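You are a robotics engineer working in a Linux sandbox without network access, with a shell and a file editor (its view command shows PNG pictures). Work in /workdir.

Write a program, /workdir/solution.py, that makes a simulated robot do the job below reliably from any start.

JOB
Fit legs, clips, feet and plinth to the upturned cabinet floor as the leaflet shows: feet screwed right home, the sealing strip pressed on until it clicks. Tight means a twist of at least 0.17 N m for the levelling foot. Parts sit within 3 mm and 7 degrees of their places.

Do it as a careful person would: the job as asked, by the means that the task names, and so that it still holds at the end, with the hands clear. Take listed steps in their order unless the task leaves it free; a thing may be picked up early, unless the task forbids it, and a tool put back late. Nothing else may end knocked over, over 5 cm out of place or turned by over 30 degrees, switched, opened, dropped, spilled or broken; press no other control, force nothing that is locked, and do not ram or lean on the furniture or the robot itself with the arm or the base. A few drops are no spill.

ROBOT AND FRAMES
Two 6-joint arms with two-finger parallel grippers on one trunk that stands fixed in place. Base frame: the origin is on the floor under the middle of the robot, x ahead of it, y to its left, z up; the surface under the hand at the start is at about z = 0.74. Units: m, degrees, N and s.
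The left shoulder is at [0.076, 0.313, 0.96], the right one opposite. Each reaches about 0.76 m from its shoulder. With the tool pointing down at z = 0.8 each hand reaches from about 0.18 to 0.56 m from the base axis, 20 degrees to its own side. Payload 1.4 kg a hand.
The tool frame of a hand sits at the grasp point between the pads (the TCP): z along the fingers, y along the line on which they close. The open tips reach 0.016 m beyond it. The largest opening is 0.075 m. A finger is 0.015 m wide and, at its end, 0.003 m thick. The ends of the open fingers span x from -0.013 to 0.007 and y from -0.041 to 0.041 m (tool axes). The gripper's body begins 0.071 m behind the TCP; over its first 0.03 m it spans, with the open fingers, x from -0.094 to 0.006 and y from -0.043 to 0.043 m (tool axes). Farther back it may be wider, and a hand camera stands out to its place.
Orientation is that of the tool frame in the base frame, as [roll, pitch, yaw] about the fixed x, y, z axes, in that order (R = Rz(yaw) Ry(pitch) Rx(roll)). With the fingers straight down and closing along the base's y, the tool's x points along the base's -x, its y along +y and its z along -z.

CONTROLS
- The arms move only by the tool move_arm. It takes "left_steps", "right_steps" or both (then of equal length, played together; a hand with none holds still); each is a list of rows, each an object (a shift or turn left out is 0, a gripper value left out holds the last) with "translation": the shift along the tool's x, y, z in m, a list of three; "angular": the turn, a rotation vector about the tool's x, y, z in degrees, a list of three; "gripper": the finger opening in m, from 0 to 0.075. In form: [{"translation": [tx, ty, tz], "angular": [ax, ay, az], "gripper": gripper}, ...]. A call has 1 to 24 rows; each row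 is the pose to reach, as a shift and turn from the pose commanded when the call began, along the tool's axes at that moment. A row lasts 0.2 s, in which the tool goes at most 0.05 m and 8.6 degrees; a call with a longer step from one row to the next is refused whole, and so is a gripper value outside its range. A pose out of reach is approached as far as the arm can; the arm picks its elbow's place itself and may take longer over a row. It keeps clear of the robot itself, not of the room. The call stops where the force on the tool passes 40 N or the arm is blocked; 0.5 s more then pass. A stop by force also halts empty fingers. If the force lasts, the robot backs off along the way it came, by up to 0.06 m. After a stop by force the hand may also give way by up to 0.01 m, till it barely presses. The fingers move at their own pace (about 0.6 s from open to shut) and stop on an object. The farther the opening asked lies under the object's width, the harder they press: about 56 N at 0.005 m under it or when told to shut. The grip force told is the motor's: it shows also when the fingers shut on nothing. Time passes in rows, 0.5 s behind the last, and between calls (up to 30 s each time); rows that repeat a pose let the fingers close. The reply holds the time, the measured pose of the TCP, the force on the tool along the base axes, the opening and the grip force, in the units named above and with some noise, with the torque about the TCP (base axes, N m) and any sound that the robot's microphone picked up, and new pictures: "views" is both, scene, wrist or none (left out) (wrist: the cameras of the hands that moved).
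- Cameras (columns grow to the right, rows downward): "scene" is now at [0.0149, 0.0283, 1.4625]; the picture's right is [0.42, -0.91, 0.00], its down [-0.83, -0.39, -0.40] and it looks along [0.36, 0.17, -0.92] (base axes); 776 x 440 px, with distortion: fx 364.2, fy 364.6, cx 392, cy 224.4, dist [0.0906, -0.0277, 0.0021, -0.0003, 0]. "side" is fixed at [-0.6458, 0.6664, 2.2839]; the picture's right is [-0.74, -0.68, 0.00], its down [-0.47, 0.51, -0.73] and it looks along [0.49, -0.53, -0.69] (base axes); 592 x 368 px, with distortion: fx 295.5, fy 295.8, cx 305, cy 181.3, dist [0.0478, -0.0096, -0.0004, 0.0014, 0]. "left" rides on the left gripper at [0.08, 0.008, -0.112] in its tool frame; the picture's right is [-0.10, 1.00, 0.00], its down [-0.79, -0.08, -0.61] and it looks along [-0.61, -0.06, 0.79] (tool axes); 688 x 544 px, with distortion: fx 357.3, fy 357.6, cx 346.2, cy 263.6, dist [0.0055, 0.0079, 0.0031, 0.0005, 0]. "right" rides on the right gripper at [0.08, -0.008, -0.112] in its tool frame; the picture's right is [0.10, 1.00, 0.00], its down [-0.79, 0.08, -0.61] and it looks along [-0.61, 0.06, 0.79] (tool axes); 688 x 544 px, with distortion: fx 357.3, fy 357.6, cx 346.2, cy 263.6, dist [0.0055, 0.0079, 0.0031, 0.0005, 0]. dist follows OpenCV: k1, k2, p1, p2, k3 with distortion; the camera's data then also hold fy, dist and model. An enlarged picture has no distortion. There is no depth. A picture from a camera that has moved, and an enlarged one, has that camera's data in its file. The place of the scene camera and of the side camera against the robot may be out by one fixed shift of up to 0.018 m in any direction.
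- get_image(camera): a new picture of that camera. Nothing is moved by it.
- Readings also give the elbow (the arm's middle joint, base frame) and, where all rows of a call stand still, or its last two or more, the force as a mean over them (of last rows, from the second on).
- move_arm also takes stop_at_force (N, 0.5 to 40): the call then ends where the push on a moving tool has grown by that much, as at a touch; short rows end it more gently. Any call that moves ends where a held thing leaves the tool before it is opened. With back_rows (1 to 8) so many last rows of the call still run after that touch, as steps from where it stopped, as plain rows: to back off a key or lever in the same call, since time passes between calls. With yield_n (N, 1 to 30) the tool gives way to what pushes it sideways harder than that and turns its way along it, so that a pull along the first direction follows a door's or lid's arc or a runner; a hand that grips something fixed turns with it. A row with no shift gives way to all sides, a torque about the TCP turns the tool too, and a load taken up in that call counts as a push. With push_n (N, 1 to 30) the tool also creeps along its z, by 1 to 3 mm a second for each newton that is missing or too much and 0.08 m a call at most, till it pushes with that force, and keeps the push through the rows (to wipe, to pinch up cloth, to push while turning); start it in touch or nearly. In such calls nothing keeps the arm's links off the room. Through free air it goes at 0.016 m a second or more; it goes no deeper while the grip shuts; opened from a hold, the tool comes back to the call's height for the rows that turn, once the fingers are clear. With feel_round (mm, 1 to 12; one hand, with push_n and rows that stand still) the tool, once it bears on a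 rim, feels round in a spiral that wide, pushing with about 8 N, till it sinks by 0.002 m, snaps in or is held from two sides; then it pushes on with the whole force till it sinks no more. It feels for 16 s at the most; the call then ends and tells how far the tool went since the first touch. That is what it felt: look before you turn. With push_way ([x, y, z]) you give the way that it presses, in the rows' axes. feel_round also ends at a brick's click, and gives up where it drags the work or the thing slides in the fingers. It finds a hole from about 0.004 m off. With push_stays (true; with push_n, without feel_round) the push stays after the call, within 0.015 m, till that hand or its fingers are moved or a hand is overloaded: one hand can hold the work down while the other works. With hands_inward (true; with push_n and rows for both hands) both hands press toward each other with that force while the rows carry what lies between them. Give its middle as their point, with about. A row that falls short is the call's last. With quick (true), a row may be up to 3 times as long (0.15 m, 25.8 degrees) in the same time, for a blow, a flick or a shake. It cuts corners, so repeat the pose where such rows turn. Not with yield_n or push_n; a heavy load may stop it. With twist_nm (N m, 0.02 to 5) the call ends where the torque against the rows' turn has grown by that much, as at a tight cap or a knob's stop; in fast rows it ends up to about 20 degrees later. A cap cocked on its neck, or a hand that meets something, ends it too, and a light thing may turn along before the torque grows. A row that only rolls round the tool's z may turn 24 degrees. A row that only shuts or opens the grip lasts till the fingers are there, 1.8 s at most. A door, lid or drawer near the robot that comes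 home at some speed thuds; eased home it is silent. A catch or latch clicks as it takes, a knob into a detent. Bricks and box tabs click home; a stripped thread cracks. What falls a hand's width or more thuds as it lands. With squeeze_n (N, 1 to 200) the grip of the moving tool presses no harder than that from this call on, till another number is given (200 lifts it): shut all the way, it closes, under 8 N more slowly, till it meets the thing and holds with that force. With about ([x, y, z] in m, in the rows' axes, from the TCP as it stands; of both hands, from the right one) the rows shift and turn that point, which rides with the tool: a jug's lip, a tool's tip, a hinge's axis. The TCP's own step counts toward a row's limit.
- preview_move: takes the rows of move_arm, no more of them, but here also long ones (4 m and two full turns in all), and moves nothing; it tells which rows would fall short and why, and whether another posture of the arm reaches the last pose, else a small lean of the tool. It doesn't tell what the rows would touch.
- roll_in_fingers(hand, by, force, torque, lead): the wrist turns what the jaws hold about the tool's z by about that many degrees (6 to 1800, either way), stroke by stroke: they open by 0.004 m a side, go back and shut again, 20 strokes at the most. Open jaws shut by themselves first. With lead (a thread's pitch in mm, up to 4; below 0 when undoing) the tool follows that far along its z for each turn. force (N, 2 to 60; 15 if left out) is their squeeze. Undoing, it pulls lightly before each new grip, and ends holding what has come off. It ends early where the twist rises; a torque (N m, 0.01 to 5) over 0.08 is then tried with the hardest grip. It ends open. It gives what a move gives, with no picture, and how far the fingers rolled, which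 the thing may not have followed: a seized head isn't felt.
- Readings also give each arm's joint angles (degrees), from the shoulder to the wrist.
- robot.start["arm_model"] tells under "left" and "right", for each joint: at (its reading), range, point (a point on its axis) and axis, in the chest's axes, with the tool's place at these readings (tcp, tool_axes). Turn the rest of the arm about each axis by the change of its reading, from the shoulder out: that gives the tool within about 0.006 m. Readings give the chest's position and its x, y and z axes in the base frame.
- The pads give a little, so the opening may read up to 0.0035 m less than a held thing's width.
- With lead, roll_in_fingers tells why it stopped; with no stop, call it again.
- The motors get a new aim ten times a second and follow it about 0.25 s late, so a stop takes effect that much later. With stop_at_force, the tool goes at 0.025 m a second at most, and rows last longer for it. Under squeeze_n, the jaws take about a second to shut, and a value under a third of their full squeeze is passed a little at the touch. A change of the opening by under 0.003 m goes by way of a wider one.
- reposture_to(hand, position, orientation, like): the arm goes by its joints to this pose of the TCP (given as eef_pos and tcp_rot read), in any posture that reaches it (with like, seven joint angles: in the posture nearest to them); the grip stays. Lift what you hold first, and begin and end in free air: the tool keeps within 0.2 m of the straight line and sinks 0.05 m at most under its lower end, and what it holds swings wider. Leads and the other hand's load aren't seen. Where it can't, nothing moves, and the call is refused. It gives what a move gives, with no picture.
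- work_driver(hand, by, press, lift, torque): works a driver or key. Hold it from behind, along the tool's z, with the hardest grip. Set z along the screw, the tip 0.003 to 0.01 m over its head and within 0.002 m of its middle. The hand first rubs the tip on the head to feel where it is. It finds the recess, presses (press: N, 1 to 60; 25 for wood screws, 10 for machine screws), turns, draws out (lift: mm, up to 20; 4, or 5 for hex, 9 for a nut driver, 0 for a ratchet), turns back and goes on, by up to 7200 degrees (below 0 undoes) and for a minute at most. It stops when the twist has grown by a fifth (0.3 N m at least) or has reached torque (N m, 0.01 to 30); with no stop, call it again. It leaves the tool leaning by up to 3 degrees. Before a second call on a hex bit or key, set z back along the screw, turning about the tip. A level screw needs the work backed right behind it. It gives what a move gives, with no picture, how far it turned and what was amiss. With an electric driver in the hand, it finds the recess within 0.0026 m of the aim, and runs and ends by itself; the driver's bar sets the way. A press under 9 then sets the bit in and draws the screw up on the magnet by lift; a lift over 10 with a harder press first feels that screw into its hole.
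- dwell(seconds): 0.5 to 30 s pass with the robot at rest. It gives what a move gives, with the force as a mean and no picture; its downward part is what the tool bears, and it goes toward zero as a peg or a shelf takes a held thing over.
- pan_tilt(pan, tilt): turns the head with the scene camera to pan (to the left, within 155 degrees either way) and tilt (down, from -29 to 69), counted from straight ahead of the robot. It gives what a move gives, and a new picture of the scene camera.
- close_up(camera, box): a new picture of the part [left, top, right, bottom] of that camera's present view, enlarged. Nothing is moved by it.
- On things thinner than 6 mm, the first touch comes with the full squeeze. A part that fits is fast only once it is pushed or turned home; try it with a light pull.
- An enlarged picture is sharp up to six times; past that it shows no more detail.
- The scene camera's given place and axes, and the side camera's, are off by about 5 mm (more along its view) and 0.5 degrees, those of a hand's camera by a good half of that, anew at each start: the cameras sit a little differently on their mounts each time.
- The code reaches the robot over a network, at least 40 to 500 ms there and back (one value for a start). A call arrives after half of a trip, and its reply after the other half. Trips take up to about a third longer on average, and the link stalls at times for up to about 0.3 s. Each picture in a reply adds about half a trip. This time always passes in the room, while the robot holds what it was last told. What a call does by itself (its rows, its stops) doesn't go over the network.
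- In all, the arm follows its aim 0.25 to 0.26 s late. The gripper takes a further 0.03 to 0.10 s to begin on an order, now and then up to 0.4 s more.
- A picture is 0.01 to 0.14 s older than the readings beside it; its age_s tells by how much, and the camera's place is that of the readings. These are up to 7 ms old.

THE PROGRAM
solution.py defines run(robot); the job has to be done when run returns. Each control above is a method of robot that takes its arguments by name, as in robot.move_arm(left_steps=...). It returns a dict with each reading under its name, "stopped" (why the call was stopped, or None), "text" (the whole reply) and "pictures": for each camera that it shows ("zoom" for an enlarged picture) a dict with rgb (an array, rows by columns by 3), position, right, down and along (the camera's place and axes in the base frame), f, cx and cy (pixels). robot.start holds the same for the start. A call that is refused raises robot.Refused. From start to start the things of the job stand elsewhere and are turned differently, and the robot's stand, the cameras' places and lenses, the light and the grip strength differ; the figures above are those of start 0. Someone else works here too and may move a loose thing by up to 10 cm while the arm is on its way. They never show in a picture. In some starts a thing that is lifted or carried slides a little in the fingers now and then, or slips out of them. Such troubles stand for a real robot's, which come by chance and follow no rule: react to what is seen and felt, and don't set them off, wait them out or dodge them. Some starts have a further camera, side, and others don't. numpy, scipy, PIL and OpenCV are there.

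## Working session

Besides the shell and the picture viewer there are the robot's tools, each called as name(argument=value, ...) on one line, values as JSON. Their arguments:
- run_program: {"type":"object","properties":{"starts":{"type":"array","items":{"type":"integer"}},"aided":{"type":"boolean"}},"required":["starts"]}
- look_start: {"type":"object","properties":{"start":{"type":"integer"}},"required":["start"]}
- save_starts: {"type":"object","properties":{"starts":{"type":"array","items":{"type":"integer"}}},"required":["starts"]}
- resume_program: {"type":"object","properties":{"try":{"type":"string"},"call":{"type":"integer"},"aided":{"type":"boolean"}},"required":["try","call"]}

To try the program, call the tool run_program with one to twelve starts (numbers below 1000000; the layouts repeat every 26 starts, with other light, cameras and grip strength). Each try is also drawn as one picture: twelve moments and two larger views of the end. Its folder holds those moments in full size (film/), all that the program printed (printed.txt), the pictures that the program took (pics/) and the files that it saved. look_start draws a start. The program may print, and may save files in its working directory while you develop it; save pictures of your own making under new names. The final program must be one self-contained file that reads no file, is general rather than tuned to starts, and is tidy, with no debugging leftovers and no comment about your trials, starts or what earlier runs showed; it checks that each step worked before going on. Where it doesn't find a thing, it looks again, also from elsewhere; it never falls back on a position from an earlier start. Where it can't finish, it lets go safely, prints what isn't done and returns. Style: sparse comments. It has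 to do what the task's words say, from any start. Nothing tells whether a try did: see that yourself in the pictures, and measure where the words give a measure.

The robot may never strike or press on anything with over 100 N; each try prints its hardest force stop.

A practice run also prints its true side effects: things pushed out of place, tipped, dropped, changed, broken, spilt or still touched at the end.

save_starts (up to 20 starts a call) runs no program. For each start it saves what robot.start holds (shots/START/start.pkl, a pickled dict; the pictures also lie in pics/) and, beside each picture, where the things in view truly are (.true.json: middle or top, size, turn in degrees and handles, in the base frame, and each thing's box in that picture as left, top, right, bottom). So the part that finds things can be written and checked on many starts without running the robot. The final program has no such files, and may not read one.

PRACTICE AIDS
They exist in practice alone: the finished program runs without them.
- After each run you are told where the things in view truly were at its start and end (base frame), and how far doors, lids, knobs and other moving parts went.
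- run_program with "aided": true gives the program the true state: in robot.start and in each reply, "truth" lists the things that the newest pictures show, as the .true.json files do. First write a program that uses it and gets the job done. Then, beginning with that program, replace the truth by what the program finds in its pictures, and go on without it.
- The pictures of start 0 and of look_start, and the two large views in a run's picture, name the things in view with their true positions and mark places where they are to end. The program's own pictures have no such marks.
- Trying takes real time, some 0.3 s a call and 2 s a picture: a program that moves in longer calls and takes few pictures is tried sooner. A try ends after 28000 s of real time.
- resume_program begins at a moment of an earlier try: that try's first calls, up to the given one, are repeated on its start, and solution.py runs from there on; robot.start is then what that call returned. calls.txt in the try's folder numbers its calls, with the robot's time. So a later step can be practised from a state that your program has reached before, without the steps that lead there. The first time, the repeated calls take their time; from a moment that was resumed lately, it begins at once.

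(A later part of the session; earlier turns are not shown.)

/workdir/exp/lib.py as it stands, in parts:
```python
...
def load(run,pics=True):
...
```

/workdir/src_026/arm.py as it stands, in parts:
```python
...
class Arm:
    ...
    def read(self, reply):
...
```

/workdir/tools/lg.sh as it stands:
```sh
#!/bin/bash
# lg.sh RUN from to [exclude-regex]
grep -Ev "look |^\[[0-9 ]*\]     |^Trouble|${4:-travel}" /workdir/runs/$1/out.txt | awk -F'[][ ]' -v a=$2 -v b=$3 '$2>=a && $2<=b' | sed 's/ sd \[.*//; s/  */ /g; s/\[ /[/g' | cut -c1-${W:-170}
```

```bash
cd /workdir && cat tools/tr.py tools/track.py; cat src/parts.py
```

```text
# tr.py RUN name calls... -> truth of a thing in the floor's frame (mm)
exec(open('/workdir/exp/lib.py').read())
L=load(sys.argv[1],False); name=sys.argv[2]
for c in map(int,sys.argv[3:]):
    f=next(t for e in L[c::-1] for t in (e.get('truth') or []) if t['name']=='cabinet floor' and e['pictures'])
    for t in L[c].get('truth') or []:
        if name in t['name']: print(c,t['name'],apply(inv(truth_pose(f,FLOOR)),np.array(t['centre']))*1e3,'yaw %.0f tilt %.0f'%((t['yaw']-f['yaw']+180)%360-180,t['tilt']))
import sys; sys.path.insert(0,'/workdir/exp')
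exec(open('/workdir/exp/lib.py').read())
run=sys.argv[1]; a,b=int(sys.argv[2]),int(sys.argv[3]); thr=float(sys.argv[4]) if len(sys.argv)>4 else 2.5
L=load(run,False); last={}
for n,e in enumerate(L):
    if not e.get('truth') or not e['pictures'] or n>b: continue
    for t in e['truth']:
        k=t.get('id',t['name']); c=np.array(t['centre'])
        olds=last.setdefault(t['name'],[])
        j=min(range(len(olds)),key=lambda j:np.linalg.norm(olds[j][0]-c),default=None)
        if j is None or np.linalg.norm(olds[j][0]-c)>thr/1e3 or (t['name']=='cabinet floor' and abs(olds[j][1]-t['yaw'])>0.7):
            if n>=a: print(n,'%.0f'%e.get('t',0),t['name'],c.round(3),'tilt',t.get('tilt'),'yaw',t.get('yaw'))
            if t['name']=='cabinet floor' and j is not None: olds[j]=(c,t.get('yaw'))
            else: olds.append((c,t.get('yaw')))


# ---------------------------------------------------------------- the things (sizes in mm)

TABLE_Z = 0.74
SOCKETS = [(x, y) for y in (-80, 80) for x in (-105, 105)]
LEG_SEAT, CLIP_SEAT, FOOT_SEAT, LEG_TOP = 21.0, 20.3, 79.3, 94.0
PLINTH_SEAT, STRIP_SEAT = at(0, -114.2, 18), at(0, -8, 89)


def floor_shape():
    s = Shape(6)
    s.box(WHITE, (-150, 150), (-134.7, 135), (0, 18))
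    s.block(BLUE, (-150, 150), (-135, -134.7), (0, 17.95))
    arrow = [(-22, -55), (22, -55), (0, -95)]
    s.solid(BLUE, [(x, y, z) for x, y in arrow for z in (17, 18.2)])
    for i in range(3):
        s.line((*arrow[i - 1], 18.2), (*arrow[i], 18.2))
    for x, y in SOCKETS:
        s.square(BLACK, 62, (18, 21), x, y)
        s.collar(BLACK, 35.5, 23, (21, 38), x, y)
    return s.done()


def board_shape(side):
    s = Shape(6)
    s.box(WOOD, (-125, 125), (-165, 165), (0, 12))
    for y in (20, 115):
        s.collar(WOOD, 44, 24, (12, 31), 85 * side, y)
    if side > 0:
        for x, y in itertools.product((-105.5, -78.5), (-67, 53)):
            s.box(WOOD, (x, x + 8), (y, y + 14), (12, 32))
    return s.done()


def leg_shape():
    s = Shape(3)
    s.chamfer(BLACK, (22.1, 18), (3, 0))
    s.square(BLACK, 22.1, (3, 17))
    s.square(BLACK, 36, (17, CLIP_SEAT))
    s.square(BLACK, 30, (CLIP_SEAT, 43.5))
    s.chamfer(BLACK, (30, 26), (43.5, 46.6))
    s.cylinder(BLACK, 27.8, (46.6, 81.5))
    s.cylinder(BLACK, 21.7, (81.5, LEG_TOP))
    return s.done()


def clip_shape():
    s = Shape(2.5)
    s.collar(ORANGE, 40, 31.7, (0, 20))
    s.box(ORANGE, (-3, 3), (-27.2, -20), (1.8, 18.4))
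    s.box(ORANGE, (-9.1, 9.1), (-31.3, -27.2), (1.8, 18.4))
    return s.done()


def foot_shape():
    s = Shape(3)
    s.cylinder(GREY, 36.1, (0, 18.7))
    s.cylinder(BLACK, 22, (-0.1, 1))
    s.cylinder(GREY, 49, (18.7, 29))
    s.cylinder(GREY, 41.7, (29, 31))
    return s.done()


def plinth_shape():
    s = Shape(5)
    s.box(BROWN, (-150, 150), (-16, 0), (0, 100))
    for x in (-105, 105):
        s.box(STEEL, (x - 24, x + 24), (0, 2), (13.5, 60.3))
        for k in (-1, 1):
            s.box(STEEL, (x + k * 10.5, x + k * 14.6), (2, 7.8), (13.5, 60.3))
            s.box(STEEL, (x + k * 4.45, x + k * 14.6), (7.8, 11.7), (13.5, 60.3))
    return s.done()


def strip_shape():
    s = Shape(2.5)
    s.block(PALE, (-150, 150), (-11.3, 11.3), (11, 14))
    for k in (-1, 1):
        s.block(PALE, (-150, 150), (k * 8.8, k * 11.3), (0, 11))
    s.outline((-150, 150), (-11.3, 11.3), (0, 14))
    s.outline((-150, 150), (-8.8, 8.8), (0, 11))
    return s.done()


def leaflet_shape(material):
    s = Shape(8)
    sheet = [(-210, 0, 0), (210, 0, 0), (210, 151, 262), (-210, 151, 262)]
    s.solid(material, sheet + [(x, y + 3, z) for x, y, z in sheet])
    s.solid(UNKNOWN, [(x, y, z) for x in (-190, 190) for y, z in ((6, 0), (140, 232), (193, 0))])
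    for i in range(4):
        s.line(sheet[i - 1], sheet[i])
    return s.done()


FINGER = [(14.7, -5.9, 6.0, 2.9), (-15, -27.6, 8.0, 6.6), (-42, -58, 10.7, 14.5), (-55, -90, 12, 18.7), (-69, -95, 6, 28)]


def finger_shape(side):
    s = Shape()
    cuts = [[(a, 0, z), (b, 0, z), (b, side * thick, z), (a + 3, side * thick, z)] for z, a, b, thick in FINGER]
    for near, far in zip(cuts, cuts[1:]):
        s.solid(ROBOT, near + far)
    return s.done()


def block_shape(material, *blocks):
    s = Shape()
    for block in blocks:
        s.block(material, *block)
    return s.done()


FLOOR, LEG, CLIP, FOOT, PLINTH, STRIP = (floor_shape(), leg_shape(), clip_shape(), foot_shape(),
                                         plinth_shape(), strip_shape())
LEAFLET, LEAFLET_STAND = leaflet_shape(WHITE), leaflet_shape(UNKNOWN)
HAND = block_shape(ROBOT, ((-94, 8), (-62, 62), (-110, -67)), ((-76, -12), (-32, 32), (-200, -110)))
SLAB = block_shape(ROBOT, ((-150, 144), (-420, 420), (810, 842)), *(((0, 120), (y, y + 120), (842, 1010)) for y in (-360, 240)))
SLAB_SHADE = block_shape(ROBOT, ((-150, 176), (-445, 445), (810, 860)))
NAME = {PLINTH: 'plinth', STRIP: 'sealing strip', LEG: 'leg', FOOT: 'foot', CLIP: 'clip'}
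```

```bash
cd /workdir && W=200 tools/lg.sh 026_start15 735 792 'XXX' | grep -v '] travel' | head -60; W=200 tools/lg.sh 026_start15 870 900 'travel' | head -30; for s in 3 4 10 12 13 15 17 18 22 24 25; do c=$(grep 'FITTED plinth' runs/026_start$s/out.txt | tail -1 | sed 's/\[\([0-9]*\) .*/\1/'); echo -n "s$s "; python3 tools/tr.py 026_start$s plinth $c | grep -v clip; done
```

```text
[735 1464] close up 1.00 269 [-0.04 0.04 -0.01 -0.13 0.46 0.31]
[735 1464] refit plinth 0.84 92 score 34 [0.01 1.44 -0.16 -2.18 0.14 -2.48]
[740 1473] FETCH plinth [0.37 -0.2 0.8 ] left cost 10.6 truth: d [4. -2. 1.] tilt 0/1
[743 1482] examine plinth q 1.49 ev 0.90 moved [2.02 -1.86 0.32] 1 deg truth: d [2. -1. 0.] tilt 0/0
[744 1488] examine plinth q 1.55 ev 0.71 moved [-0.01 -0.08 0.33] 0 deg truth: d [2. -1. 0.] tilt 0/0
[744 1488] plan left cost 10.6 grasp [30. -8. 86.] w 16/28 tilt in part 30 world 30 take 6.0
[746 1494] examine plinth q 1.49 ev 0.32 moved [-0.04 0.01 0.05] 0 deg truth: d [2. -1. 0.] tilt 0/0
[751 1502] at [0.27 0.04 -0.07 -0.53 0.85 0.14] [0.1 0.1 1. ]
[752 1504] shut 15.9 of 16.0 50.7 [-2.2 2. 0.8]
[754 1506] close up 0.71 41 [-0.04 0.03 0. 0.24 0.41 0. ]
[754 1506] refit plinth 0.64 89 score 25 [0.43 0.06 0.23 1.21 0.84 -1.34]
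[754 1506] refit plinth 0.64 89 score 25 [0.43 0.06 0.23 1.21 0.84 -1.34]
[754 1506] refit plinth 0.55 98 score 26 [0.47 -1.05 0.16 -0.64 0.5 1.93]
[754 1506] refit plinth 0.45 128 score 16 [0.2 6.04 -0.45 -16.44 0.2 8.86]
[754 1506] refit plinth 0.23 109 score -17 [-0.01 6.78 -0.19 -15.13 -0.32 6.6 ]
[754 1506] refit plinth 0.49 103 score 2 [0.22 0.22 0.18 0.34 0.51 0.94]
[754 1506] refit plinth 0.35 110 score -32 [1.88 -5.96 -4.74 4.49 0.64 4.21]
[754 1506] refit plinth 0.21 112 score -40 [1.23 8.53 5.08 -4.4 -1.59 3.46]
[754 1506] DELIVER plinth left [('insert', 3.9)]
[757 1521] close up 1.00 268 [-0.04 0.03 -0.03 -0.08 0.24 0.28]
[757 1521] refit plinth 0.91 113 score 78 [0.14 0.22 0.17 0.97 -0.16 -0.09]
[757 1521] refit plinth 0.59 131 score 29 [-0.07 -0.08 -0.01 0.06 -0.08 0. ]
[757 1521] refit plinth 0.38 105 score -26 [4.85 -6.02 -2.6 5.33 8.97 1.21]
[757 1521] refit plinth 0.38 125 score -30 [-3.86 -4.79 3.05 4.45 0.36 -0.97]
[761 1528] close up 1.00 227 [-0.05 0.02 -0.02 0.02 0.13 -0.16]
[761 1528] refit plinth 0.94 99 score 70 [0.06 0.13 0.12 0.96 -0.46 0.37]
[765 1534] entry [6.87 -4.89 3.19] F [-0.3 2.3 0.2]
[769 1538] entry [7.71 -4.5 3.78] F [-0.4 3.1 1.7]
[770 1540] stage 19 [0. 0. 0.] [-0.09 -5.49 19.72] F [-1.8 3.1 10.2] M [0.01 0.29 0.12] 
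[771 1542] stage 8 [0. 0. 0.] [-3.14 -6.45 16.45] F [-7.7 3. 23.5] M [-0.02 0.09 0.05] 
[775 1546] entry [1.54 -4.79 -1.21] F [-2.8 2.3 5.1]
[779 1550] entry [2.04 -4.95 -0.34] F [-2.8 1.5 7.6]
[780 1552] stage 8 [0. 1.3 0. ] [-2.83 -5.01 15.17] F [-8.8 2.7 24.2] M [-0.04 0.1 0.1 ] 
[784 1556] entry [-0.24 -3.57 -0.8 ] F [-1.3 1.9 2.8]
[788 1560] entry [2.34 -3.29 -0.29] F [-3.1 1.8 5. ]
[789 1562] stage 8 [0. -1.3 0. ] [-3.45 -5.55 15.81] F [-7.8 2.5 24.6] M [-0.01 0.04 0.24] 
[870 1681] entry [0.21 0.04 0.91] F [1.2 -0.2 -2.1]
[871 1683] stage 19 [0. 0. 0.] [-0.27 0.63 19.42] F [-0.6 0.3 -2.4] M [-0.01 -0.03 0.01] 
[872 1684] stage 8 [0. 0. 0.] [0.16 0.73 8.15] F [-0.3 1.1 -2.4] M [0.03 0. 0.01] 
[873 1686] stage -4 [0. 0. 0.] [0.7 0.21 -0.62] F [1.6 0.1 6.7] M [0.07 0.17 0.06] 
[877 1691] close up 0.98 231 [-0.05 -0.03 -0.03 -0.62 0.21 0.1 ]
[877 1691] refit plinth 0.79 141 score 52 [-0.28 0.31 -0.74 1.31 0.13 -1.22]
[877 1691] FITTED plinth truth: d [-3. -1. -0.] tilt 0/0
[877 1691] FETCH sealing strip [0.4 -0.4 0.75] right cost 24.6 truth: d [2. 1. -1.] tilt 180/175
[879 1704] examine sealing strip q 1.90 ev 0.99 moved [1.07 0.15 -0.78] 2 deg truth: d [1. 1. 0.] tilt 180/178
[880 1708] examine sealing strip q 1.80 ev 1.00 moved [0.42 -0.56 -1.21] 1 deg truth: d [1. 1. 1.] tilt 180/178
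[880 1708] plan right cost 22.6 grasp [25. 0. -4.] w 23/35 tilt in part 180 world 2 take 0.8
[882 1715] examine sealing strip q 1.75 ev 0.98 moved [-3.88 -0.11 -0.94] 179 deg truth: d [4. 1. 2.] tilt 180/1
[882 1715] plan right cost 25.3 grasp [100. -0. 18.] w 23/35 tilt in part 0 world 1 take 0.7
[885 1723] examine sealing strip q 1.92 ev 1.00 moved [2.94 -0.29 3.42] 179 deg truth: d [2. 2. -1.] tilt 180/180
[885 1723] plan right cost 21.0 grasp [25. 0. -2.] w 23/35 tilt in part 180 world 0 take 0.8
[887 1729] examine sealing strip q 1.67 ev 0.93 moved [-0.44 0.03 0.81] 0 deg truth: d [2. 2. -2.] tilt 180/180
[892 1736] at [0.1 -0.37 0.36 -0.52 -0.13 -1.24] [-1.2 -0.4 -0.5]
[893 1737] shut 22.2 of 22.6 50.4 [-0.6 0.2 1.4]
[895 1739] close up 0.98 231 [-0.06 -0.03 -0.03 -0.56 0.21 -0. ]
[895 1739] refit sealing strip 0.96 80 score 64 [1.92 -0.01 -0.25 -0.6 0.71 4.19]
[895 1739] DELIVER sealing strip right [('insert', inf), ('hand_over', 25.6)]
[898 1748] close up 0.49 168 [-0.07 -0.02 -0.02 -0.99 -1.2 3.13]
[898 1748] refit sealing strip 0.91 82 score 54 [-0.26 0.22 -0.26 0.11 0.33 4.18]
[899 1754] refit sealing strip 0.96 48 score 24 [0.09 -0.29 0.22 -0.1 -0.55 -1.83]
s3 757 plinth [  -0.92 -116.21   68.  ] yaw 179 tilt 180
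s4 732 plinth [   3. -116.   68.] yaw 0 tilt 0
s10 641 plinth [   0.05 -116.07   68.  ] yaw 0 tilt 0
s12 717 plinth [  -3. -117.   68.] yaw -1 tilt 0
s13 669 plinth [   3.05 -115.96   68.  ] yaw 0 tilt 0
s15 877 plinth [   2.93 -115.7    68.  ] yaw 0 tilt 0
s17 598 plinth [  -1.06 -118.     68.  ] yaw 0 tilt 0
s18 713 plinth [  -2.88 -118.17   68.  ] yaw 0 tilt 0
s22 738 plinth [  -2.08 -114.74   68.  ] yaw 0 tilt 0
s24 624 plinth [   2. -117.   68.] yaw -1 tilt 0
s25 743 plinth [  -0.88 -118.1    68.  ] yaw 0 tilt 0
```

```bash
cd /workdir && cat exp/lib.py | head -80; cat exp/bench_long.py; python3 - <<'E'
exec(open('/workdir/exp/lib.py').read())
L=load('026_start15',False)
for t in L[877]['truth']:
    if t['name'] in('plinth','cabinet floor'): print(t)
E
```

```text
import os,sys
os.environ['OMP_NUM_THREADS']=os.environ['OPENBLAS_NUM_THREADS']='1'
for f in ['src/geo.py','src/shape.py','src/vision.py','src/parts.py','src/arm.py','src/plan.py','src/find.py','src/world.py','src/job.py','exp/dev.py','exp/harness.py']:
    f=f.replace('src/',os.environ.get('SRC','src')+'/')
    if os.path.exists('/workdir/'+f): exec(compile(open('/workdir/'+f).read(),'/workdir/'+f,'exec'))
import pickle,time,glob,json
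def load(run,pics=True):
    f=open(f'/workdir/runs/{run}/log.pkl','rb'); L=[]
    while True:
        try: e=pickle.load(f)
        except (EOFError,pickle.UnpicklingError): break
        L+=e if isinstance(e,list) else [e]
    if pics:
        for e in L: unpack(e)
    return L
def unpack(e):
    for p in e['pictures'].values():
        if 'jpg' in p and 'rgb' not in p: p['rgb']=cv2.imdecode(p['jpg'],1)[...,::-1].copy()
    return e
def tile(ims,cols,name='a',w=None):
    if w: ims=[cv2.resize(i,(w,int(i.shape[0]*w/i.shape[1])),interpolation=cv2.INTER_AREA) for i in ims]
    h=max(i.shape[0] for i in ims); w=max(i.shape[1] for i in ims)
    S=np.zeros((h*((len(ims)+cols-1)//cols),w*cols,3),np.uint8)
    for k,i in enumerate(ims): S[(k//cols)*h:(k//cols)*h+i.shape[0],(k%cols)*w:(k%cols)*w+i.shape[1]]=i
    cv2.imwrite('/workdir/out/'+name+'.png',S[...,::-1])
def at_call(run,n):
    """job restored from the last checkpoint before call n, and the log"""
    L=load(run,False); cps=[p for p in sorted(glob.glob(f'/workdir/runs/{run}/cp*.pkl')) if int(p[-8:-4])<=n]
    class R: pass
    r=R(); r.n=int(cps[-1][-8:-4]); r.last=L[r.n]; r.truth=[]; r.floor=None; r.Refused=KeyError
    job=restore(r,cps[-1]); DEV.robot=r; DEV.shots=False; DEV.world=job.world
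    for h,a in job.world.arms.items():
        if not hasattr(a,'lens'): a.lens=View(unpack(L[0])['pictures'][h],a.camera)
    return job,L,r
def feed(job,L,r,n):
    """plays the logged arm readings up to call n; returns the arm that moved last"""
    arm=None
    while r.n<n:
        r.n+=1; e=L[r.n]
        if 't' in e: r.last=e
        if e.get('truth') and e['pictures']: r.truth=e['truth']; r.floor=next((t for t in e['truth'] if t['name']=='cabinet floor'),r.floor)
        for h,a in job.world.arms.items():
            if h+'_steps' in e['kw']:
                st=e['kw'][h+'_steps'][-1]; a.sent=inverse(h,twisted(chain(h,a.sent)[0],np.r_[np.radians(st['angular']),st['translation']]))[0]; a.goal=a.sent
                a.read(unpack(e) if r.n==n else {**e,'pictures':{}}); arm=a
                if e['stopped']: a.sent=a.goal=a.g
            if e['call']=='reposture_to' and e['kw']['hand']==h: a.sent=a.goal=inverse(h,pose(Rotation.from_euler('xyz',e['kw']['orientation'],degrees=True).as_matrix(),e['kw']['position']))[0]
    return arm
exec(open('/workdir/exp/lib.py').read())
import re,io,contextlib
# replays examine / check_load / after-insert refit of long parts; prints errors against truth in the part's axes
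def err(part,r,W):
    T=[t for t in r.truth if t['name']==TRUE_NAMES[part.shape]]
    if not T or r.floor is None: return None
    t=T[0]; d=apply(W.floor.pose@inv(truth_pose(r.floor,FLOOR)),t['centre'])-part.middle
    return np.r_[part.pose[:3,:3].T@d*1e3, angle(part.pose[:3,2],UP)-t['tilt']]
name=sys.argv[1]; shape={'strip':STRIP,'plinth':PLINTH}[name]; ims=[]
for run in sys.argv[2:]:
    txt=open(f'/workdir/runs/{run}/out.txt').read()
    ev=sorted({(int(c),k) for c,k in re.findall(r'\[(\d+) \d+\] (refit|examine) '+NAME[shape],txt)})
    fitted={int(c) for c in re.findall(r'\[(\d+) \d+\] (?:FITTED '+NAME[shape]+'|TROUBLE the '+NAME[shape]+' is not in its place)',txt)}
    cps=[int(p[-8:-4]) for p in sorted(glob.glob(f'/workdir/runs/{run}/cp*.pkl'))]; seg=None; out=[]
    for c,k in ev:
        if not any(p<c for p in cps): continue
        s=max(p for p in cps if p<c)
        if s!=seg:
            job,L,r=at_call(run,s); W=job.world; seg=s; studies=[]; dead=False
            for e in L[:s+1]:
                if e.get('truth') and e['pictures']: r.floor=next((t for t in e['truth'] if t['name']=='cabinet floor'),r.floor)
            part=next((p for p in W.parts if p.shape is shape),None); _l=W.look; W.look=lambda a,again=False,_l=_l:_l(a,False)
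        if part is None or dead: continue
        zoom=L[c]['call']=='close_up'; arm=None
        with contextlib.redirect_stdout(io.StringIO()) as so:
            try:
                while r.n<c-zoom:
                    a=feed(job,L,r,r.n+1); e=L[r.n]
                    if a is None: continue
                    arm=a; g=e['kw'][a.hand+'_steps'][-1].get('gripper')
                    if g==0 and a.load is None and a.grip_force>20 and 0.012<a.width<0.03:
                        G=inv(part.pose)@a.pose; U=usual_grasps(shape); a.partner.load=None
                        y=np.array([0,np.sign(G[1,1]),0]); z=unit(G[:3,2]*[1,0,1]); G=pose(np.stack([np.cross(y,z),y,z],1),[G[0,3],U.poses[0,1,3],G[2,3]]); a.hold(part,G)
                    if g and g>0.02 and a.load is not None and a.grip_force<10: part.put(part.pose); a.load=None
                    if a.picture is not None and r.n<c-zoom: W.look(a)
                truth=r.truth
                if zoom: r.close_up=lambda **kw:unpack(L[c])
                t0=time.time(); tag='?'
                if k=='examine': tag='ex %.2f'%W.examine(arm,part,studies)
                elif arm.load is not None: arm.mishaps=0; tag='held %d m%d'%(W.check_load(arm,shape is PLINTH),arm.mishaps)
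                elif c in fitted:
                    slot=next(s for s in job.slots if s.shape is shape); same=min(SAME[shape],key=lambda S:gap(slot.pose@S,part.pose)[1]); views=W.views_of(arm,part); part.put(slot.pose@same); part.expect(spreads(1.5,(0.8,0.8,5)))
                    sh,_=W.refit(views,part,spreads(2,(2,2,6))); tag='seat %.2f %d'%(sh,slot.holds(part))
                else: continue
            except Trouble as tr: tag='TROUBLE'; dead=True
        e=err(part,r,W); bad=e is not None and (np.linalg.norm(e[:3])>(3 if tag[:2]=='se' else 5) or abs(e[3])>3.5) or tag in('TROUBLE',) or tag.startswith('held 0') or tag.endswith('m2')
        out.append('%s%d %s %s'%('**' if bad else '',c,tag,'' if e is None else ','.join('%.0f'%(round(v)+0.0) for v in e)) if bad or os.environ.get('ALL') else '.')
        if os.environ.get('V')==str(c): print(so.getvalue())
    print(run,' '.join(out),flush=True)
{'name': 'cabinet floor', 'centre': [0.44, 0.095, 0.759], 'size': [0.3, 0.27, 0.038], 'yaw': -175.0, 'tilt': 0, 'foot_top_z': [0.74, 0.778]}
{'name': 'plinth', 'centre': [0.427, 0.21, 0.808], 'size': [0.3, 0.028, 0.1], 'yaw': -175.0, 'tilt': 0, 'foot_top_z': [0.758, 0.858]}
```

```bash
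cd /workdir && cat src/vision.py
```

```text
# ---------------------------------------------------------------- fitting shapes to pictures

# For each material, lit and shaded: log brightness, warmth and hue against white, then their spreads.
LOOKS = np.array([
    [[-1.15, -0.012, 0.008, 0.42, 0.022, 0.016], [-1.85, 0.05, 0.005, 0.33, 0.065, 0.035]],
    [[0.00, -0.03, 0.000, 0.15, 0.035, 0.018], [-0.60, 0.00, 0.000, 0.40, 0.040, 0.018]],
    [[-0.60, -0.28, -0.010, 0.15, 0.030, 0.020], [-1.50, -0.26, 0.000, 0.25, 0.050, 0.030]],
    [[-0.48, 0.215, -0.064, 0.14, 0.028, 0.016], [-1.05, 0.24, -0.058, 0.35, 0.055, 0.020]],
    [[-0.85, 0.24, -0.003, 0.28, 0.040, 0.017], [-1.15, 0.35, -0.030, 0.22, 0.030, 0.018]],
    [[-0.65, 0.45, -0.010, 0.17, 0.070, 0.045], [-1.45, 0.59, -0.020, 0.33, 0.100, 0.060]],
    [[-0.45, 0.00, 0.000, 0.19, 0.018, 0.012], [-1.05, 0.07, -0.005, 0.28, 0.065, 0.018]],
    [[-0.17, -0.012, -0.004, 0.13, 0.018, 0.012], [-0.55, 0.03, -0.003, 0.25, 0.040, 0.014]],
    [[-0.70, 0.03, 0.000, 0.25, 0.035, 0.015], [-1.30, 0.06, 0.000, 0.28, 0.045, 0.020]],
    [[-1.30, 0.00, 0.000, 0.50, 0.050, 0.030], [-1.30, 0.00, 0.000, 0.50, 0.050, 0.030]],
    [[-0.82, -0.16, -0.030, 0.16, 0.020, 0.015], [-1.45, -0.15, -0.025, 0.35, 0.040, 0.025]],
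    [[-0.80, 0.00, 0.000, 0.90, 0.300, 0.100], [-0.80, 0.00, 0.000, 0.90, 0.300, 0.100]]], np.float32)
TONES = LOOKS[:, 0, :3]
EMPHASIS, SHADE = np.array([1.0, 3.4, 3.0], np.float32), np.array([0.6, 0, 0])
DICE = np.random.default_rng(0)


def tones(rgb):
    log = np.log(np.maximum(rgb, 0) + np.float32(14))
    return log @ np.array([[1 / 3, 0.5, 0.77], [1 / 3, 0, -1.41], [1 / 3, -0.5, 0.64]], np.float32)


def likelihoods(tone):
    """The log likelihood of each material at each pixel of a white-balanced picture."""
    planes = np.ascontiguousarray(np.moveaxis(tone, -1, 0))

    def likelihood(look):
        miss = sum(((plane - mean) / spread) ** 2 for plane, mean, spread in zip(planes, look, look[3:]))
        return -np.log(look[3:]).sum() - 5.5 * np.log1p(miss / 8)

    return np.stack([np.maximum(likelihood(lit), likelihood(shaded)) for lit, shaded in LOOKS])


def camera_pose(picture):
    u, _, v = np.linalg.svd(np.stack([picture['right'], picture['down'], picture['along']], 1))
    return pose(u @ v, picture['position'])


class View:
    """An undistorted picture taken by the camera whose pose is the given frame."""

    def __init__(self, picture, frame):
        self.frame = frame
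        self.f = np.array([picture['f'], picture.get('fy', picture['f'])], float)
        self.c = np.array([picture['cx'], picture['cy']], float) - 0.5
        self.rgb = np.ascontiguousarray(picture['rgb'])
        self.size = np.array(self.rgb.shape[1::-1])
        if 'dist' in picture:
            K = np.array([[self.f[0], 0, self.c[0]], [0, self.f[1], self.c[1]], [0, 0, 1]])
            grid = cv2.initUndistortRectifyMap(K, np.array(picture['dist'], float), None, K,
                                               tuple(self.size), cv2.CV_32FC1)
            self.rgb = cv2.remap(self.rgb, *grid, cv2.INTER_CUBIC, borderMode=cv2.BORDER_REPLICATE)
        self.smooth = cv2.GaussianBlur(self.rgb.astype(np.float32), (0, 0), 0.6)
        self.tones, self.hiders = {2: cv2.pyrDown(tones(self.smooth))}, []
        for blur in (4, 8):
            self.tones[blur] = cv2.pyrDown(self.tones[blur // 2])

    def tone(self, pixels, blur):
        return (tones(lookup(self.smooth, pixels)) if blur == 1 else lookup(self.tones[blur], pixels / blur)) * EMPHASIS

    def project(self, points):
        q = apply(inv(self.frame.pose), points)
        return q[..., :2] / np.maximum(q[..., 2:], 0.01) * self.f + self.c, q[..., 2]

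    def rays(self, pixels):
        q = (np.asarray(pixels, float) - self.c) / self.f
        return unit(np.concatenate([q, np.ones_like(q[..., :1])], -1) @ self.frame.pose[:3, :3].T)

    def ground(self, pixels, z):
        eye, rays = self.frame.pose[:3, 3], self.rays(pixels)
        return eye + rays * (z - eye[2]) / np.minimum(rays[..., 2:], -1e-3)

    def inside(self, pixels, margin=3):
        return ((pixels > margin) & (pixels < self.size - 1 - margin)).all(-1)

    def sees(self, body):
        q = apply(inv(self.frame.pose), body.middle)
        return (abs(q[:2] - (self.size / 2 - self.c) / self.f * q[2])
                < self.size / 2 / self.f * q[2] + 1.6 * body.shape.radius).all()


def lookup(image, pixels):
    flat = pixels.reshape(len(pixels), -1, 2).astype(np.float32)
    out = cv2.remap(image, flat, None, cv2.INTER_LINEAR, borderMode=cv2.BORDER_REPLICATE)
    return out.reshape(pixels.shape[:-1] + image.shape[2:])


def render(view, bodies, stride, box=None):
    """Inverse depth and material of the bodies at every stride-th pixel of a box of the view."""
    low, high = (np.zeros(2, int), (view.size - 1) // stride + 1) if box is None else box
    u, v = (((np.arange(low[i], high[i]) * stride - view.c[i]) / view.f[i]).astype(np.float32) for i in (0, 1))
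    near, label = np.zeros((len(v), len(u)), np.float32), np.full((len(v), len(u)), UNKNOWN, np.uint8)
    to_camera = inv(view.frame.pose)
    for body in bodies:
        T = to_camera @ body.pose
        for planes, (material, corners) in zip(body.shape.planes @ inv(T), body.shape.solids):
            q = apply(T, corners)
            if q[:, 2].max() < 0.01:
                continue
            spots = (q[:, :2] / np.maximum(q[:, 2:], 1e-4) * view.f + view.c) / stride - low
            (a, b), (c, d) = np.clip([spots.min(0), spots.max(0) + 1], 0, high - low).astype(int)
            planes = planes[planes[:, :3].any(1)]
            front = planes[:, 3] > 0
            if a < c and b < d and front.any():
                k = (-planes[:, :3] / (planes[:, 3:] + 1e-12)).astype(np.float32)[:, :, None, None]
                w = (k[:, 0] * u[a:c] + k[:, 2]) + k[:, 1] * v[b:d, None]
                enter = w[front].min(0)
                hit = enter > np.maximum(w[~front].max(0, initial=0), near[b:d, a:c])
                near[b:d, a:c][hit], label[b:d, a:c][hit] = enter[hit], material
    return near, label


def agreement(seen, change):
    """How well a change of tone seen across an edge bears out the expected one, from 0 to 1."""
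    size = np.sqrt(np.einsum('...i,...i', change, change)) + 1e-6
    along = np.einsum('...i,...i', seen, change) / size
    cosine = along / (np.sqrt(np.einsum('...i,...i', seen, seen)) + 1e-6)
    return np.clip(along / np.minimum(0.45 * size, 0.5), 0, 1) * np.clip(cosine / 0.6, 0, 1)


class Edges:
    """The edge points of a body that a view should show, and the change of tone across each."""

    def __init__(self, view, body, bodies, solids, most=260):
        self.view, self.body = view, body
        T, eye = body.pose, view.frame.pose[:3, 3]
        lines = body.shape.edges(apply(inv(T), eye))
        points = apply(T, lines[:, :3])
        pixels, depth = view.project(points)
        along = view.project(points + MM * lines[:, 3:] @ T[:3, :3].T)[0] - pixels
        keep = np.flatnonzero(view.inside(pixels) & (depth > 0.04)
                              & (np.linalg.norm(along, axis=1) > 0.25 * MM * view.f[0] / np.maximum(depth, 0.01)))
        keep = keep[np.linspace(0, len(keep) - 1, min(len(keep), 3 * most)).astype(int)]
        normal = unit(along[keep] @ np.array([[0.0, 1], [-1, 0]]))
        span = np.maximum(1.0, 0.45 * MM * view.f[0] / depth[keep])[:, None]
        rays = view.rays(np.concatenate([pixels[keep] - span * normal, pixels[keep] + span * normal]))
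        far, solid, face = (a.reshape(2, len(keep), *a.shape[1:]) for a in solids.cast(eye, rays))
        hits = eye + rays.reshape(2, -1, 3) * far[..., None]
        own = ((solids.owner[solid] == bodies.index(body))
               & (abs(((hits - points[keep]) * face).sum(-1)) < 0.6 * MM)
               & (np.linalg.norm(hits - points[keep], axis=-1) < 0.012))
        behind = far > np.linalg.norm(points[keep] - eye, axis=1) - 0.002
        material = solids.materials[solid]
        tone = TONES[material] + SHADE * (np.maximum(face[..., 2:], 0) - 1)
        change = (tone[1] - tone[0]) * EMPHASIS
        strong = (np.linalg.norm(change, axis=1) > 0.35) & (material != UNKNOWN).all(0) & (material[0] != material[1])
        crease = ((face[0] * face[1]).sum(1) < 0.8) | (abs(far[0] - far[1]) > 0.02)
        good = np.flatnonzero(own.any(0) & (own | behind).all(0) & (strong | crease))
        good = good[np.linspace(0, len(good) - 1, min(len(good), most)).astype(int)]
        self.local, self.normal = lines[keep[good], :3], normal[good]
        self.changes, self.strong, self.materials = change[None, good], strong[good], material[:, good]
        self.clear = self.strong
        if body.parent is not None and body.parent.shape is HAND:
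            # A held part may lie in the hand's deep shade, and show against anything in the room.
            shade = (own[0, good, None] * 1.0 - own[1, good, None]) * [1.0, 0, 0]
            self.changes = np.concatenate([self.changes, self.changes + shade])
            self.clear = self.strong | (self.materials == UNKNOWN).any(0)
        self.found, self.trust = pixels[keep[good]], np.zeros(len(good))

    def pixels(self):
        return self.view.project(apply(self.body.pose, self.local))[0]

    def match(self, radius):
        """Finds the picture's edge near each point, within radius pixels."""
        if not len(self.local):
            return
        steps = np.arange(-math.ceil(radius) - 3, math.ceil(radius) + 4.0)
        middle = self.pixels()
        track = middle[:, None] + steps[None, :, None] * self.normal[:, None]
        side = 1.2 * (self.normal @ np.array([[0.0, 1], [-1, 0]]))[:, None]
        profile = sum(lookup(self.view.smooth, track + k * side) for k in (-1, 0, 1)) / 3
        slope = np.linalg.norm(profile[:, 4:-2] - profile[:, 2:-4], axis=-1)
        before = np.linalg.norm(profile[:, 3:-3] - profile[:, 1:-5], axis=-1)
        after = np.linalg.norm(profile[:, 5:-1] - profile[:, 3:-3], axis=-1)
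        tone = tones(profile) * EMPHASIS
        seen = tone[:, 5:-1] - tone[:, 1:-5]
        plain = 0.5 * np.clip((np.linalg.norm(seen, axis=-1) - 0.06) / 0.2, 0, 1)
        alike = (self.materials[0] == self.materials[1])[:, None]
        plain = np.where(alike & (np.linalg.norm(seen[..., 1:], axis=-1) > 0.25 + 0.5 * abs(seen[..., 0])), 0, plain)
        score = np.where(self.strong[:, None], agreement(seen, self.changes[:, :, None]).max(0), plain)
        score = score * ((slope >= before) & (slope > after) & (slope > 4)) * self.view.inside(track[:, 3:-3], 2)
        best = (score * np.exp(-0.7 * (steps[3:-3] / radius) ** 2)).argmax(1)
        pick = np.arange(len(best)), best
        fine = 0.5 * (before[pick] - after[pick]) / (before[pick] + after[pick] - 2 * slope[pick] - 1e-6)
        self.found = middle + (steps[3:-3][best] + np.clip(fine, -0.5, 0.5))[:, None] * self.normal
        self.trust = score[pick]

    def misses(self):
        return ((self.found - self.pixels()) * self.normal).sum(1)

    def rows(self, free):
        """How each point moves across its edge with the free frames."""
        C = self.view.frame.pose
        points = apply(self.body.pose, self.local)
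        q = apply(inv(C), points)
        n = self.normal * self.view.f / q[:, 2:]
        pull = np.concatenate([n, -(n * q[:, :2]).sum(1, keepdims=True) / q[:, 2:]], 1) @ C[:3, :3].T
        J = np.zeros((len(points), 6 * len(free)))
        for i, frame in enumerate(free):
            sign = int(self.body.rides(frame)) - int(self.view.frame.rides(frame))
            if sign:
                T = frame.pose
                J[:, 6 * i:6 * i + 3] = sign * np.cross(points - T[:3, 3], pull) @ T[:3, :3]
                J[:, 6 * i + 3:6 * i + 6] = sign * pull @ T[:3, :3]
        return J


def trace(views, targets, bodies, most=260):
    traced = []
    for view in views:
        solids = Solids(bodies + view.hiders)
        traced += [Edges(view, body, bodies, solids, most) for body in targets if view.sees(body)]
    return [edges for edges in traced if len(edges.local)]


def fit(views, targets, bodies, free, radii=(8, 4, 2.5, 2), most=260):
    """Moves the free frames till the targets' edges lie on those of the pictures."""
    for radius in radii:
        traced = trace(views, targets, bodies, most)
        for edges in traced:
            edges.match(radius)
        for width in (0.6, 0.4, 0.3):
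            H, b = np.zeros((6 * len(free),) * 2), np.zeros(6 * len(free))
            for edges in traced:
                miss, J = edges.misses(), edges.rows(free)
                w = edges.trust / (1 + (miss / (width * radius)) ** 2) ** 2 / max(1.0, 0.4 * radius) ** 2
                H += J.T @ (J * w[:, None])
                b += J.T @ (w * miss)
            for i, frame in enumerate(free):
                own = slice(6 * i, 6 * i + 6)
                H[own, own] += frame.weight
                b[own] += frame.weight @ twist(frame.local, frame.prior)
            for frame, step in zip(free, np.linalg.solve(H, b).reshape(-1, 6)):
                frame.local = twisted(frame.local, step)
    spread = np.linalg.inv(H)
    for i, frame in enumerate(free):
        frame.spread = spread[6 * i:6 * i + 6, 6 * i:6 * i + 6]
    return traced


def support(traced, body=None, within=1.3):
    """The share of the clear edge points that the pictures bear out, and their number."""
    hits = [(edges.trust * (abs(edges.misses()) < within))[edges.clear] > 0.3
            for edges in traced if body is None or edges.body is body]
    hits = np.concatenate(hits) if hits else np.zeros(0)
    return hits.sum() / max(len(hits), 1), len(hits)


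def poses_of(twists):
    T = np.tile(np.eye(4), (len(twists), 1, 1))
    T[:, :3, :3], T[:, :3, 3] = Rotation.from_rotvec(twists[:, :3]).as_matrix(), twists[:, 3:]
    return T


class Rater:
    """Tells how well one picture's clear edge points bear out each of many steps of a frame."""

    def __init__(self, traced, frame, steps):
        view = self.view = traced[0].view
        parts = [(apply(e.body.pose, e.local), e.normal, e.changes.swapaxes(0, 1), e.strong, e.clear) for e in traced]
        points, normal, changes, strong, clear = (np.concatenate(part) for part in zip(*parts))
        some = np.flatnonzero(clear)[np.linspace(0, clear.sum() - 1, min(clear.sum(), 130)).astype(int)]
        points, self.changes, self.strong = points[some], changes[some].astype(np.float32).swapaxes(0, 1), strong[some]
        beside = points + view.project(points)[1][:, None] / view.f[0] * (normal[some] @ view.frame.pose[:3, :2].T)
        self.local = apply(inv(frame.pose), np.concatenate([points, beside])).astype(np.float32)
        self.seen_from = inv(view.frame.pose) @ frame.pose
        self.scatter = np.median(self.pixels(steps)[0].std(0).max(-1))

    def pixels(self, steps):
        q, f, c = carried((self.seen_from @ steps).astype(np.float32), self.local), self.view.f, self.view.c
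        return np.split(q[..., :2] / np.maximum(q[..., 2:], 0.01) * f.astype(np.float32) + c.astype(np.float32), 2, 1)

    def rate(self, steps, width):
        spots, beside = self.pixels(steps)
        blur = 2 ** int(np.clip(np.log2(width * self.scatter / 2.5 + 1e-6), 0, 3))
        across = (beside - spots) * (0.5 + blur)
        seen = self.view.tone(spots + across, blur) - self.view.tone(spots - across, blur)
        score = agreement(seen, self.changes[:, None]).max(0)
        score[:, ~self.strong] = np.minimum(np.linalg.norm(seen[:, ~self.strong], axis=-1), 0.7)
        return score * self.view.inside(spots)


def search(traced, frame, spread, count=500):
    """Moves a body, or the camera, to the pose within this spread that the pictures bear out best."""
    root, draws = np.linalg.cholesky(spread), DICE.normal(size=(count, 6)) * (np.arange(count) > 0)[:, None]
    groups = [list(group) for _, group in itertools.groupby(traced, lambda edges: edges.view)]
    raters = [Rater(group, frame, poses_of(draws @ root.T)) for group in groups if sum(e.clear.sum() for e in group) >= 8]
    for width in 0.5 ** np.arange(10 * bool(raters)):
        steps = poses_of(draws @ root.T)
        score = np.hstack([rater.rate(steps, width) for rater in raters]).mean(1) - 0.004 * (draws ** 2).sum(1)
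        best = draws[np.argsort(-score)[:count // 25]]
        if all(width * rater.scatter <= 2.5 for rater in raters):
            step = steps[score.argmax()]
            frame.local = frame.local @ (inv(step) if frame is raters[0].view.frame else step)
            break
        draws = best[np.arange(count) % len(best)] + width / 2 * DICE.normal(size=(count, 6))
        draws[:len(best)] = best
```

```bash
cd /workdir && grep -n "def slide" -A32 src/find.py; grep -n "def mosaic" -A22 src/find.py; grep -n "def edge_score" -A12 src/*.py; cat exp/sv.py; grep -n "def spreads" -A22 src/geo.py
```

```text
227:def slide(views, body, bodies):
228-    """Moves a long body along itself where its ends clearly show elsewhere."""
229-    start, spread, prior = body.local, body.spread, (body.prior, body.weight)
230-
231-    def score(local, radius):
232-        body.local = local
233-        return edge_score(matched(views, body, bodies, radius))
234-
235-    fits = [(score(start, 2) + 4, start, spread)]
236-    scores = {shift: score(start @ at(x=shift), 3) for shift in range(-100, 101, 4) if shift}
237-    for shift in sorted(scores, key=scores.get)[-3:]:
238-        body.local = start @ at(x=shift)
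239-        body.expect(spread + spreads(0.3, (4, 0.5, 0.5)))
240-        fit(views, [body], bodies, [body], (5, 3, 2))
241-        fits.append((score(body.local, 2) - abs(shift) / 25, body.local, body.spread))
242-    _, body.local, body.spread = max(fits, key=lambda result: result[0])
243-    body.prior, body.weight = prior
244-
245-
246-def merit(body, studies, traced):
247-    """How much of the pictures a body explains (square metres), and how well, from 0 to 2."""
248-    evidence, area = np.sum([study.judge(body) for study in studies], 0)
249-    share, count = support(traced, within=1.8)
250-    plausible = count >= 25 and share > 0.45 and evidence > 0.1 * area
251-    return evidence + edge_score(traced) * (34 if body.shape.radius > 0.1 else 17) * MM ** 2, evidence / area + share if plausible else 0
252-
253-
254-def lookalikes(body):
255-    centre = pose(None, body.shape.middle if body.shape is not CLIP else (0, 0, 0.01))
256-    return [Frame(body.pose @ centre @ pose(R) @ inv(centre), None, body.shape) for R in LOOKALIKES[body.shape]]
257-
258-
259-def best_guess(guesses, study, studies, bodies, terrain):
8:def mosaic(whole, tiles, frame):
9-    """One sharp view made of enlarged parts of a picture."""
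10-    f = np.median([tile['f'] for tile in tiles])
11-    low = np.min([-np.array([t['cx'], t['cy']]) / t['f'] for t in tiles], 0)
12-    high = np.max([(np.array(t['rgb'].shape[1::-1]) - [t['cx'], t['cy']]) / t['f'] for t in tiles], 0)
13-    size, centre = ((high - low) * f).astype(int), -low * f
14-
15-    def warped(view, image):
16-        k = view.f / f
17-        return cv2.warpAffine(image, np.column_stack([np.diag(k), view.c - k * (centre - 0.5)]), tuple(size),
18-                              flags=cv2.INTER_LINEAR | cv2.WARP_INVERSE_MAP)
19-
20-    coarse = warped(whole, whole.rgb)
21-    rgb = coarse.copy()
22-    for tile in (View(tile, frame) for tile in tiles):
23-        sharp, inside = warped(tile, tile.rgb), warped(tile, np.full(tile.rgb.shape[:2], 255, np.uint8)) == 255
24-        plain = inside & (coarse.max(-1) < 235) & (coarse.max(-1) > 30)
25-        gain = coarse[plain].mean(0) / sharp[plain].mean(0) if plain.any() else 1
26-        rgb[inside] = np.where(sharp[inside] > 250, 255, np.minimum(sharp[inside] * gain, 255))
27-    return View({'rgb': rgb, 'f': f, 'cx': centre[0], 'cy': centre[1]}, frame)
28-
29-
30-def plan_view(view, z):
src/find.py:216:def edge_score(traced):
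src/find.py-217-    return sum(((e.trust > 0.15) & (abs(e.misses()) < 1.6)).sum() - 0.5 * len(e.trust) for e in traced)
src/find.py-218-
src/find.py-219-
src/find.py-220-def matched(views, body, bodies, radius=2.5):
src/find.py-221-    traced = trace(views, [body], bodies, 600)
src/find.py-222-    for edges in traced:
src/find.py-223-        edges.match(radius)
src/find.py-224-    return traced
src/find.py-225-
src/find.py-226-
src/find.py-227-def slide(views, body, bodies):
src/find.py-228-    """Moves a long body along itself where its ends clearly show elsewhere."""
exec(open('/workdir/exp/lib.py').read())
# replays the first survey of a run from its log: sv.py RUN... (V=1 shows every guess)
import io,contextlib
class Play:
    Refused=KeyError
    def __init__(s,L): s.L=L; s.n=0; s.start=unpack(L[0]); s.last=L[0]; s.truth=[]; s.floor=None
    def __getattr__(s,name):
        def call(**kw):
            s.n+=1; e=unpack(s.L[s.n]); assert e['call']==name,(s.n,name,e['call'])
            if 't' in e: s.last=e
            if e.get('truth') and e['pictures']: s.floor=next((t for t in e['truth'] if t['name']=='cabinet floor'),s.floor)
            return e
        return call
def surveyed(run):
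    L=load(run,False); r=Play(L); DEV.robot=r; DEV.shots=False; w=DEV.world=World(r)
    end=int(sorted(glob.glob(f'/workdir/runs/{run}/cp*.pkl'))[0][-8:-4])
    class J: world=w
    first=next(i for i,e in enumerate(L) if e['call']=='pan_tilt'); feed(J,L,r,first-1)
    for a in w.arms.values(): a.read({**L[first-1],'pictures':{}})
    w.studies=[st:=w.overview()]; w.measure_table(st); st.explain(w.bodies)
    w.fixtures=[Frame(s.pose,None,LEAFLET_STAND) for s in detect(LEAFLET,1,[st],w.bodies,w.terrain())]; w.search_parts([PLINTH])
    while r.n<end:
        a=feed(J,L,r,r.n+1)
        if a is not None and a.picture is not None: a.partner.read({**L[r.n],'pictures':{}}); w.studies.append(Study(w.look(a,False),w.bodies)); w.measure_table(w.studies[-1])
    r.truth=L[1]['truth'] if L[1].get('truth') else L[0]['truth']
    seen={(t['name'],tuple(np.round(t['centre'],2))):t for e in L[:end+1] for t in e.get('truth') or []}; r.truth=list(seen.values())
    w.parts=[]; return w,r
if __name__=='__main__':
  for run in sys.argv[1:]:
    with contextlib.redirect_stdout(io.StringIO()): w,r=surveyed(run)
    if os.environ.get('V'):
        _bg=best_guess
        def best_guess(g,st,*a,**k):
            b,q=_bg(g,st,*a,**k); print(NAME[b.shape],w.studies.index(st),len(g),(b.middle*1e3).round(),'q %.2f'%q,TRUTH(b)); return b,q
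    t0=time.time(); w.search_parts(COUNT); bad=[]
    for p in w.parts:
        T=[t for t in r.truth if t['name']==TRUE_NAMES[p.shape]]; M=w.floor.pose@inv(truth_pose(r.floor,FLOOR))
        d=min((np.linalg.norm(apply(M,t['centre'])-p.middle)*1e3,abs(t['tilt']-angle(p.pose[:3,2],UP))) for t in T)
        if d[0]>12 or (d[1]>15 and p.shape is not CLIP): bad.append('%s %s d%.0f t%.0f'%(NAME[p.shape],(p.middle*1e3).round(),*d))
    print(run,'%.0fs'%(time.time()-t0),'missing',{NAME[s]:w.missing(s) for s in COUNT if w.missing(s)},bad,flush=True)
112:def spreads(turn, shift, T=np.eye(4)):
113-    """Covariance, in the axes of pose T, of a turn and a shift with these spreads along the outer axes."""
114-    R = T[:3, :3].T
115-    carry = np.block([[R, np.zeros((3, 3))], [R @ np.cross(np.eye(3), T[:3, 3]).T, R]])
116-    return carry @ np.linalg.inv(weights(turn, shift)) @ carry.T
```

```bash
cd /workdir && for s in 3 4 10 12 13 15 17 18 22 24; do echo "s$s $(grep -B1 'FITTED plinth' runs/026_start$s/out.txt | head -1 | cut -c1-90) | $(grep -B1 'FITTED seal' runs/026_start$s/out.txt | head -1| cut -c1-100)";  c=$(grep 'overview' runs/026_start$s/out.txt | tail -1 | sed 's/\[\([0-9]*\) .*/\1/'); python3 tools/tr.py 026_start$s '' $((c-4)) | grep 'plinth \[\|strip' | tr '\n' ' '; echo; done
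```

```text
s3 [757 1853] refit plinth 0.91 96 score 42 [ 0.28  0.08 -0.42 -0.23  0.78  1.36] sd [0.12 0. | [828 2060] refit sealing strip 0.93 115 score 72 [ 1.22 -0.4  -0.42 -0.06  0.69  3.  ] sd [0.76 0.12
864 plinth [  -0.87 -117.21   68.  ] yaw 179 tilt 180 864 sealing strip [   1.44 -123.09  116.  ] yaw -1 tilt 0 
s4 [732 1464] refit plinth 0.95 126 score 57 [ 0.46 -0.02  0.02  2.81  0.47  0.66] sd [0.11 0 | [759 1526] refit sealing strip 0.98 92 score 56 [ 1.37 -0.26  0.18 -0.76  0.49  3.26] sd [0.83 0.18 
797 plinth [   3. -116.   68.] yaw 0 tilt 0 797 sealing strip [  -1. -123.  116.] yaw -180 tilt 0 
s10 [641 1406] refit plinth 0.97 132 score 66 [ 0.23 -0.02 -0.81 -0.13  0.64 -0.39] sd [0.11 0 | [672 1471] refit sealing strip 0.90 101 score 58 [ 1.1  -0.49 -0.77 -0.59  0.79  2.22] sd [0.84 0.19
702 plinth [   1.05 -116.03   68.  ] yaw 0 tilt 0 702 sealing strip [   0.26 -122.07  116.  ] yaw -180 tilt 0 
s12 [717 1395] refit plinth 0.93 135 score 70 [ 0.42 -0.19 -0.25 -2.54  0.16 -0.41] sd [0.11 0 | [745 1446] refit sealing strip 0.99 107 score 72 [-1.95  0.31 -0.23 -0.18 -0.01  3.54] sd [0.85 0.18
785 plinth [  -3. -117.   68.] yaw 0 tilt 0 785 sealing strip [   0. -122.  116.] yaw -180 tilt 0 
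s13 [669 1371] refit plinth 0.94 148 score 64 [ 0.69 -0.48 -0.12  2.63  0.27  0.9 ] sd [0.11 0 | [697 1425] refit sealing strip 0.98 121 score 76 [-1.38  0.3   0.16  0.59 -0.53  2.54] sd [0.76 0.12
729 plinth [   3.08 -116.96   68.  ] yaw 0 tilt 0 729 sealing strip [   3.29 -122.96  116.  ] yaw -179 tilt 0 
s15 [877 1691] refit plinth 0.79 141 score 52 [-0.28  0.31 -0.74  1.31  0.13 -1.22] sd [0.15 0 | 
969 plinth [   2.02 -114.61   68.  ] yaw 0 tilt 0 969 sealing strip [  -4.48 -120.07  116.  ] yaw -180 tilt 0 
s17 [598 1254] refit plinth 0.99 146 score 92 [ 0.53 -0.3  -0.12  0.29 -0.45  0.25] sd [0.1  0 | [627 1308] refit sealing strip 0.96 119 score 72 [-2.07 -0.4   0.23  0.52  0.54  3.37] sd [0.75 0.13
656 plinth [  -1.06 -118.     68.  ] yaw 0 tilt 0 656 sealing strip [  -0.16 -124.02  116.  ] yaw -180 tilt 0 
s18 [713 1472] refit plinth 0.99 152 score 86 [ 0.46 -0.26 -0.25 -1.71 -0.55 -0.  ] sd [0.11 0 | [756 1564] refit sealing strip 0.97 114 score 78 [ 1.79 -0.77 -0.17 -1.02 -1.28  4.08] sd [0.81 0.16
785 plinth [  -1.88 -118.14   68.  ] yaw 0 tilt 0 785 sealing strip [  -1.67 -124.13  116.  ] yaw 0 tilt 0 
s22 [738 1382] refit plinth 0.85 110 score 74 [ 0.21 -0.06  0.07 -2.08  1.44 -0.21] sd [0.19 0 | [809 1531] refit sealing strip 0.90 72 score 76 [ 0.68 -0.11 -0.12  2.07 -0.99  2.36] sd [0.82 0.13 
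838 plinth [  -2.08 -114.74   68.  ] yaw 0 tilt 0 838 sealing strip [  -2.13 -120.82  116.  ] yaw 0 tilt 0 
s24 [624 1295] refit plinth 0.95 108 score 57 [ 0.47  0.35 -0.58  1.68  0.25 -1.33] sd [0.23 0 | [652 1351] refit sealing strip 0.97 72 score 46 [ 1.09 -0.37 -0.44 -2.08 -0.56  1.86] sd [0.93 0.41 
689 plinth [   2. -117.   68.] yaw -1 tilt 0 689 sealing strip [   2. -123.  116.] yaw 179 tilt 0 
```

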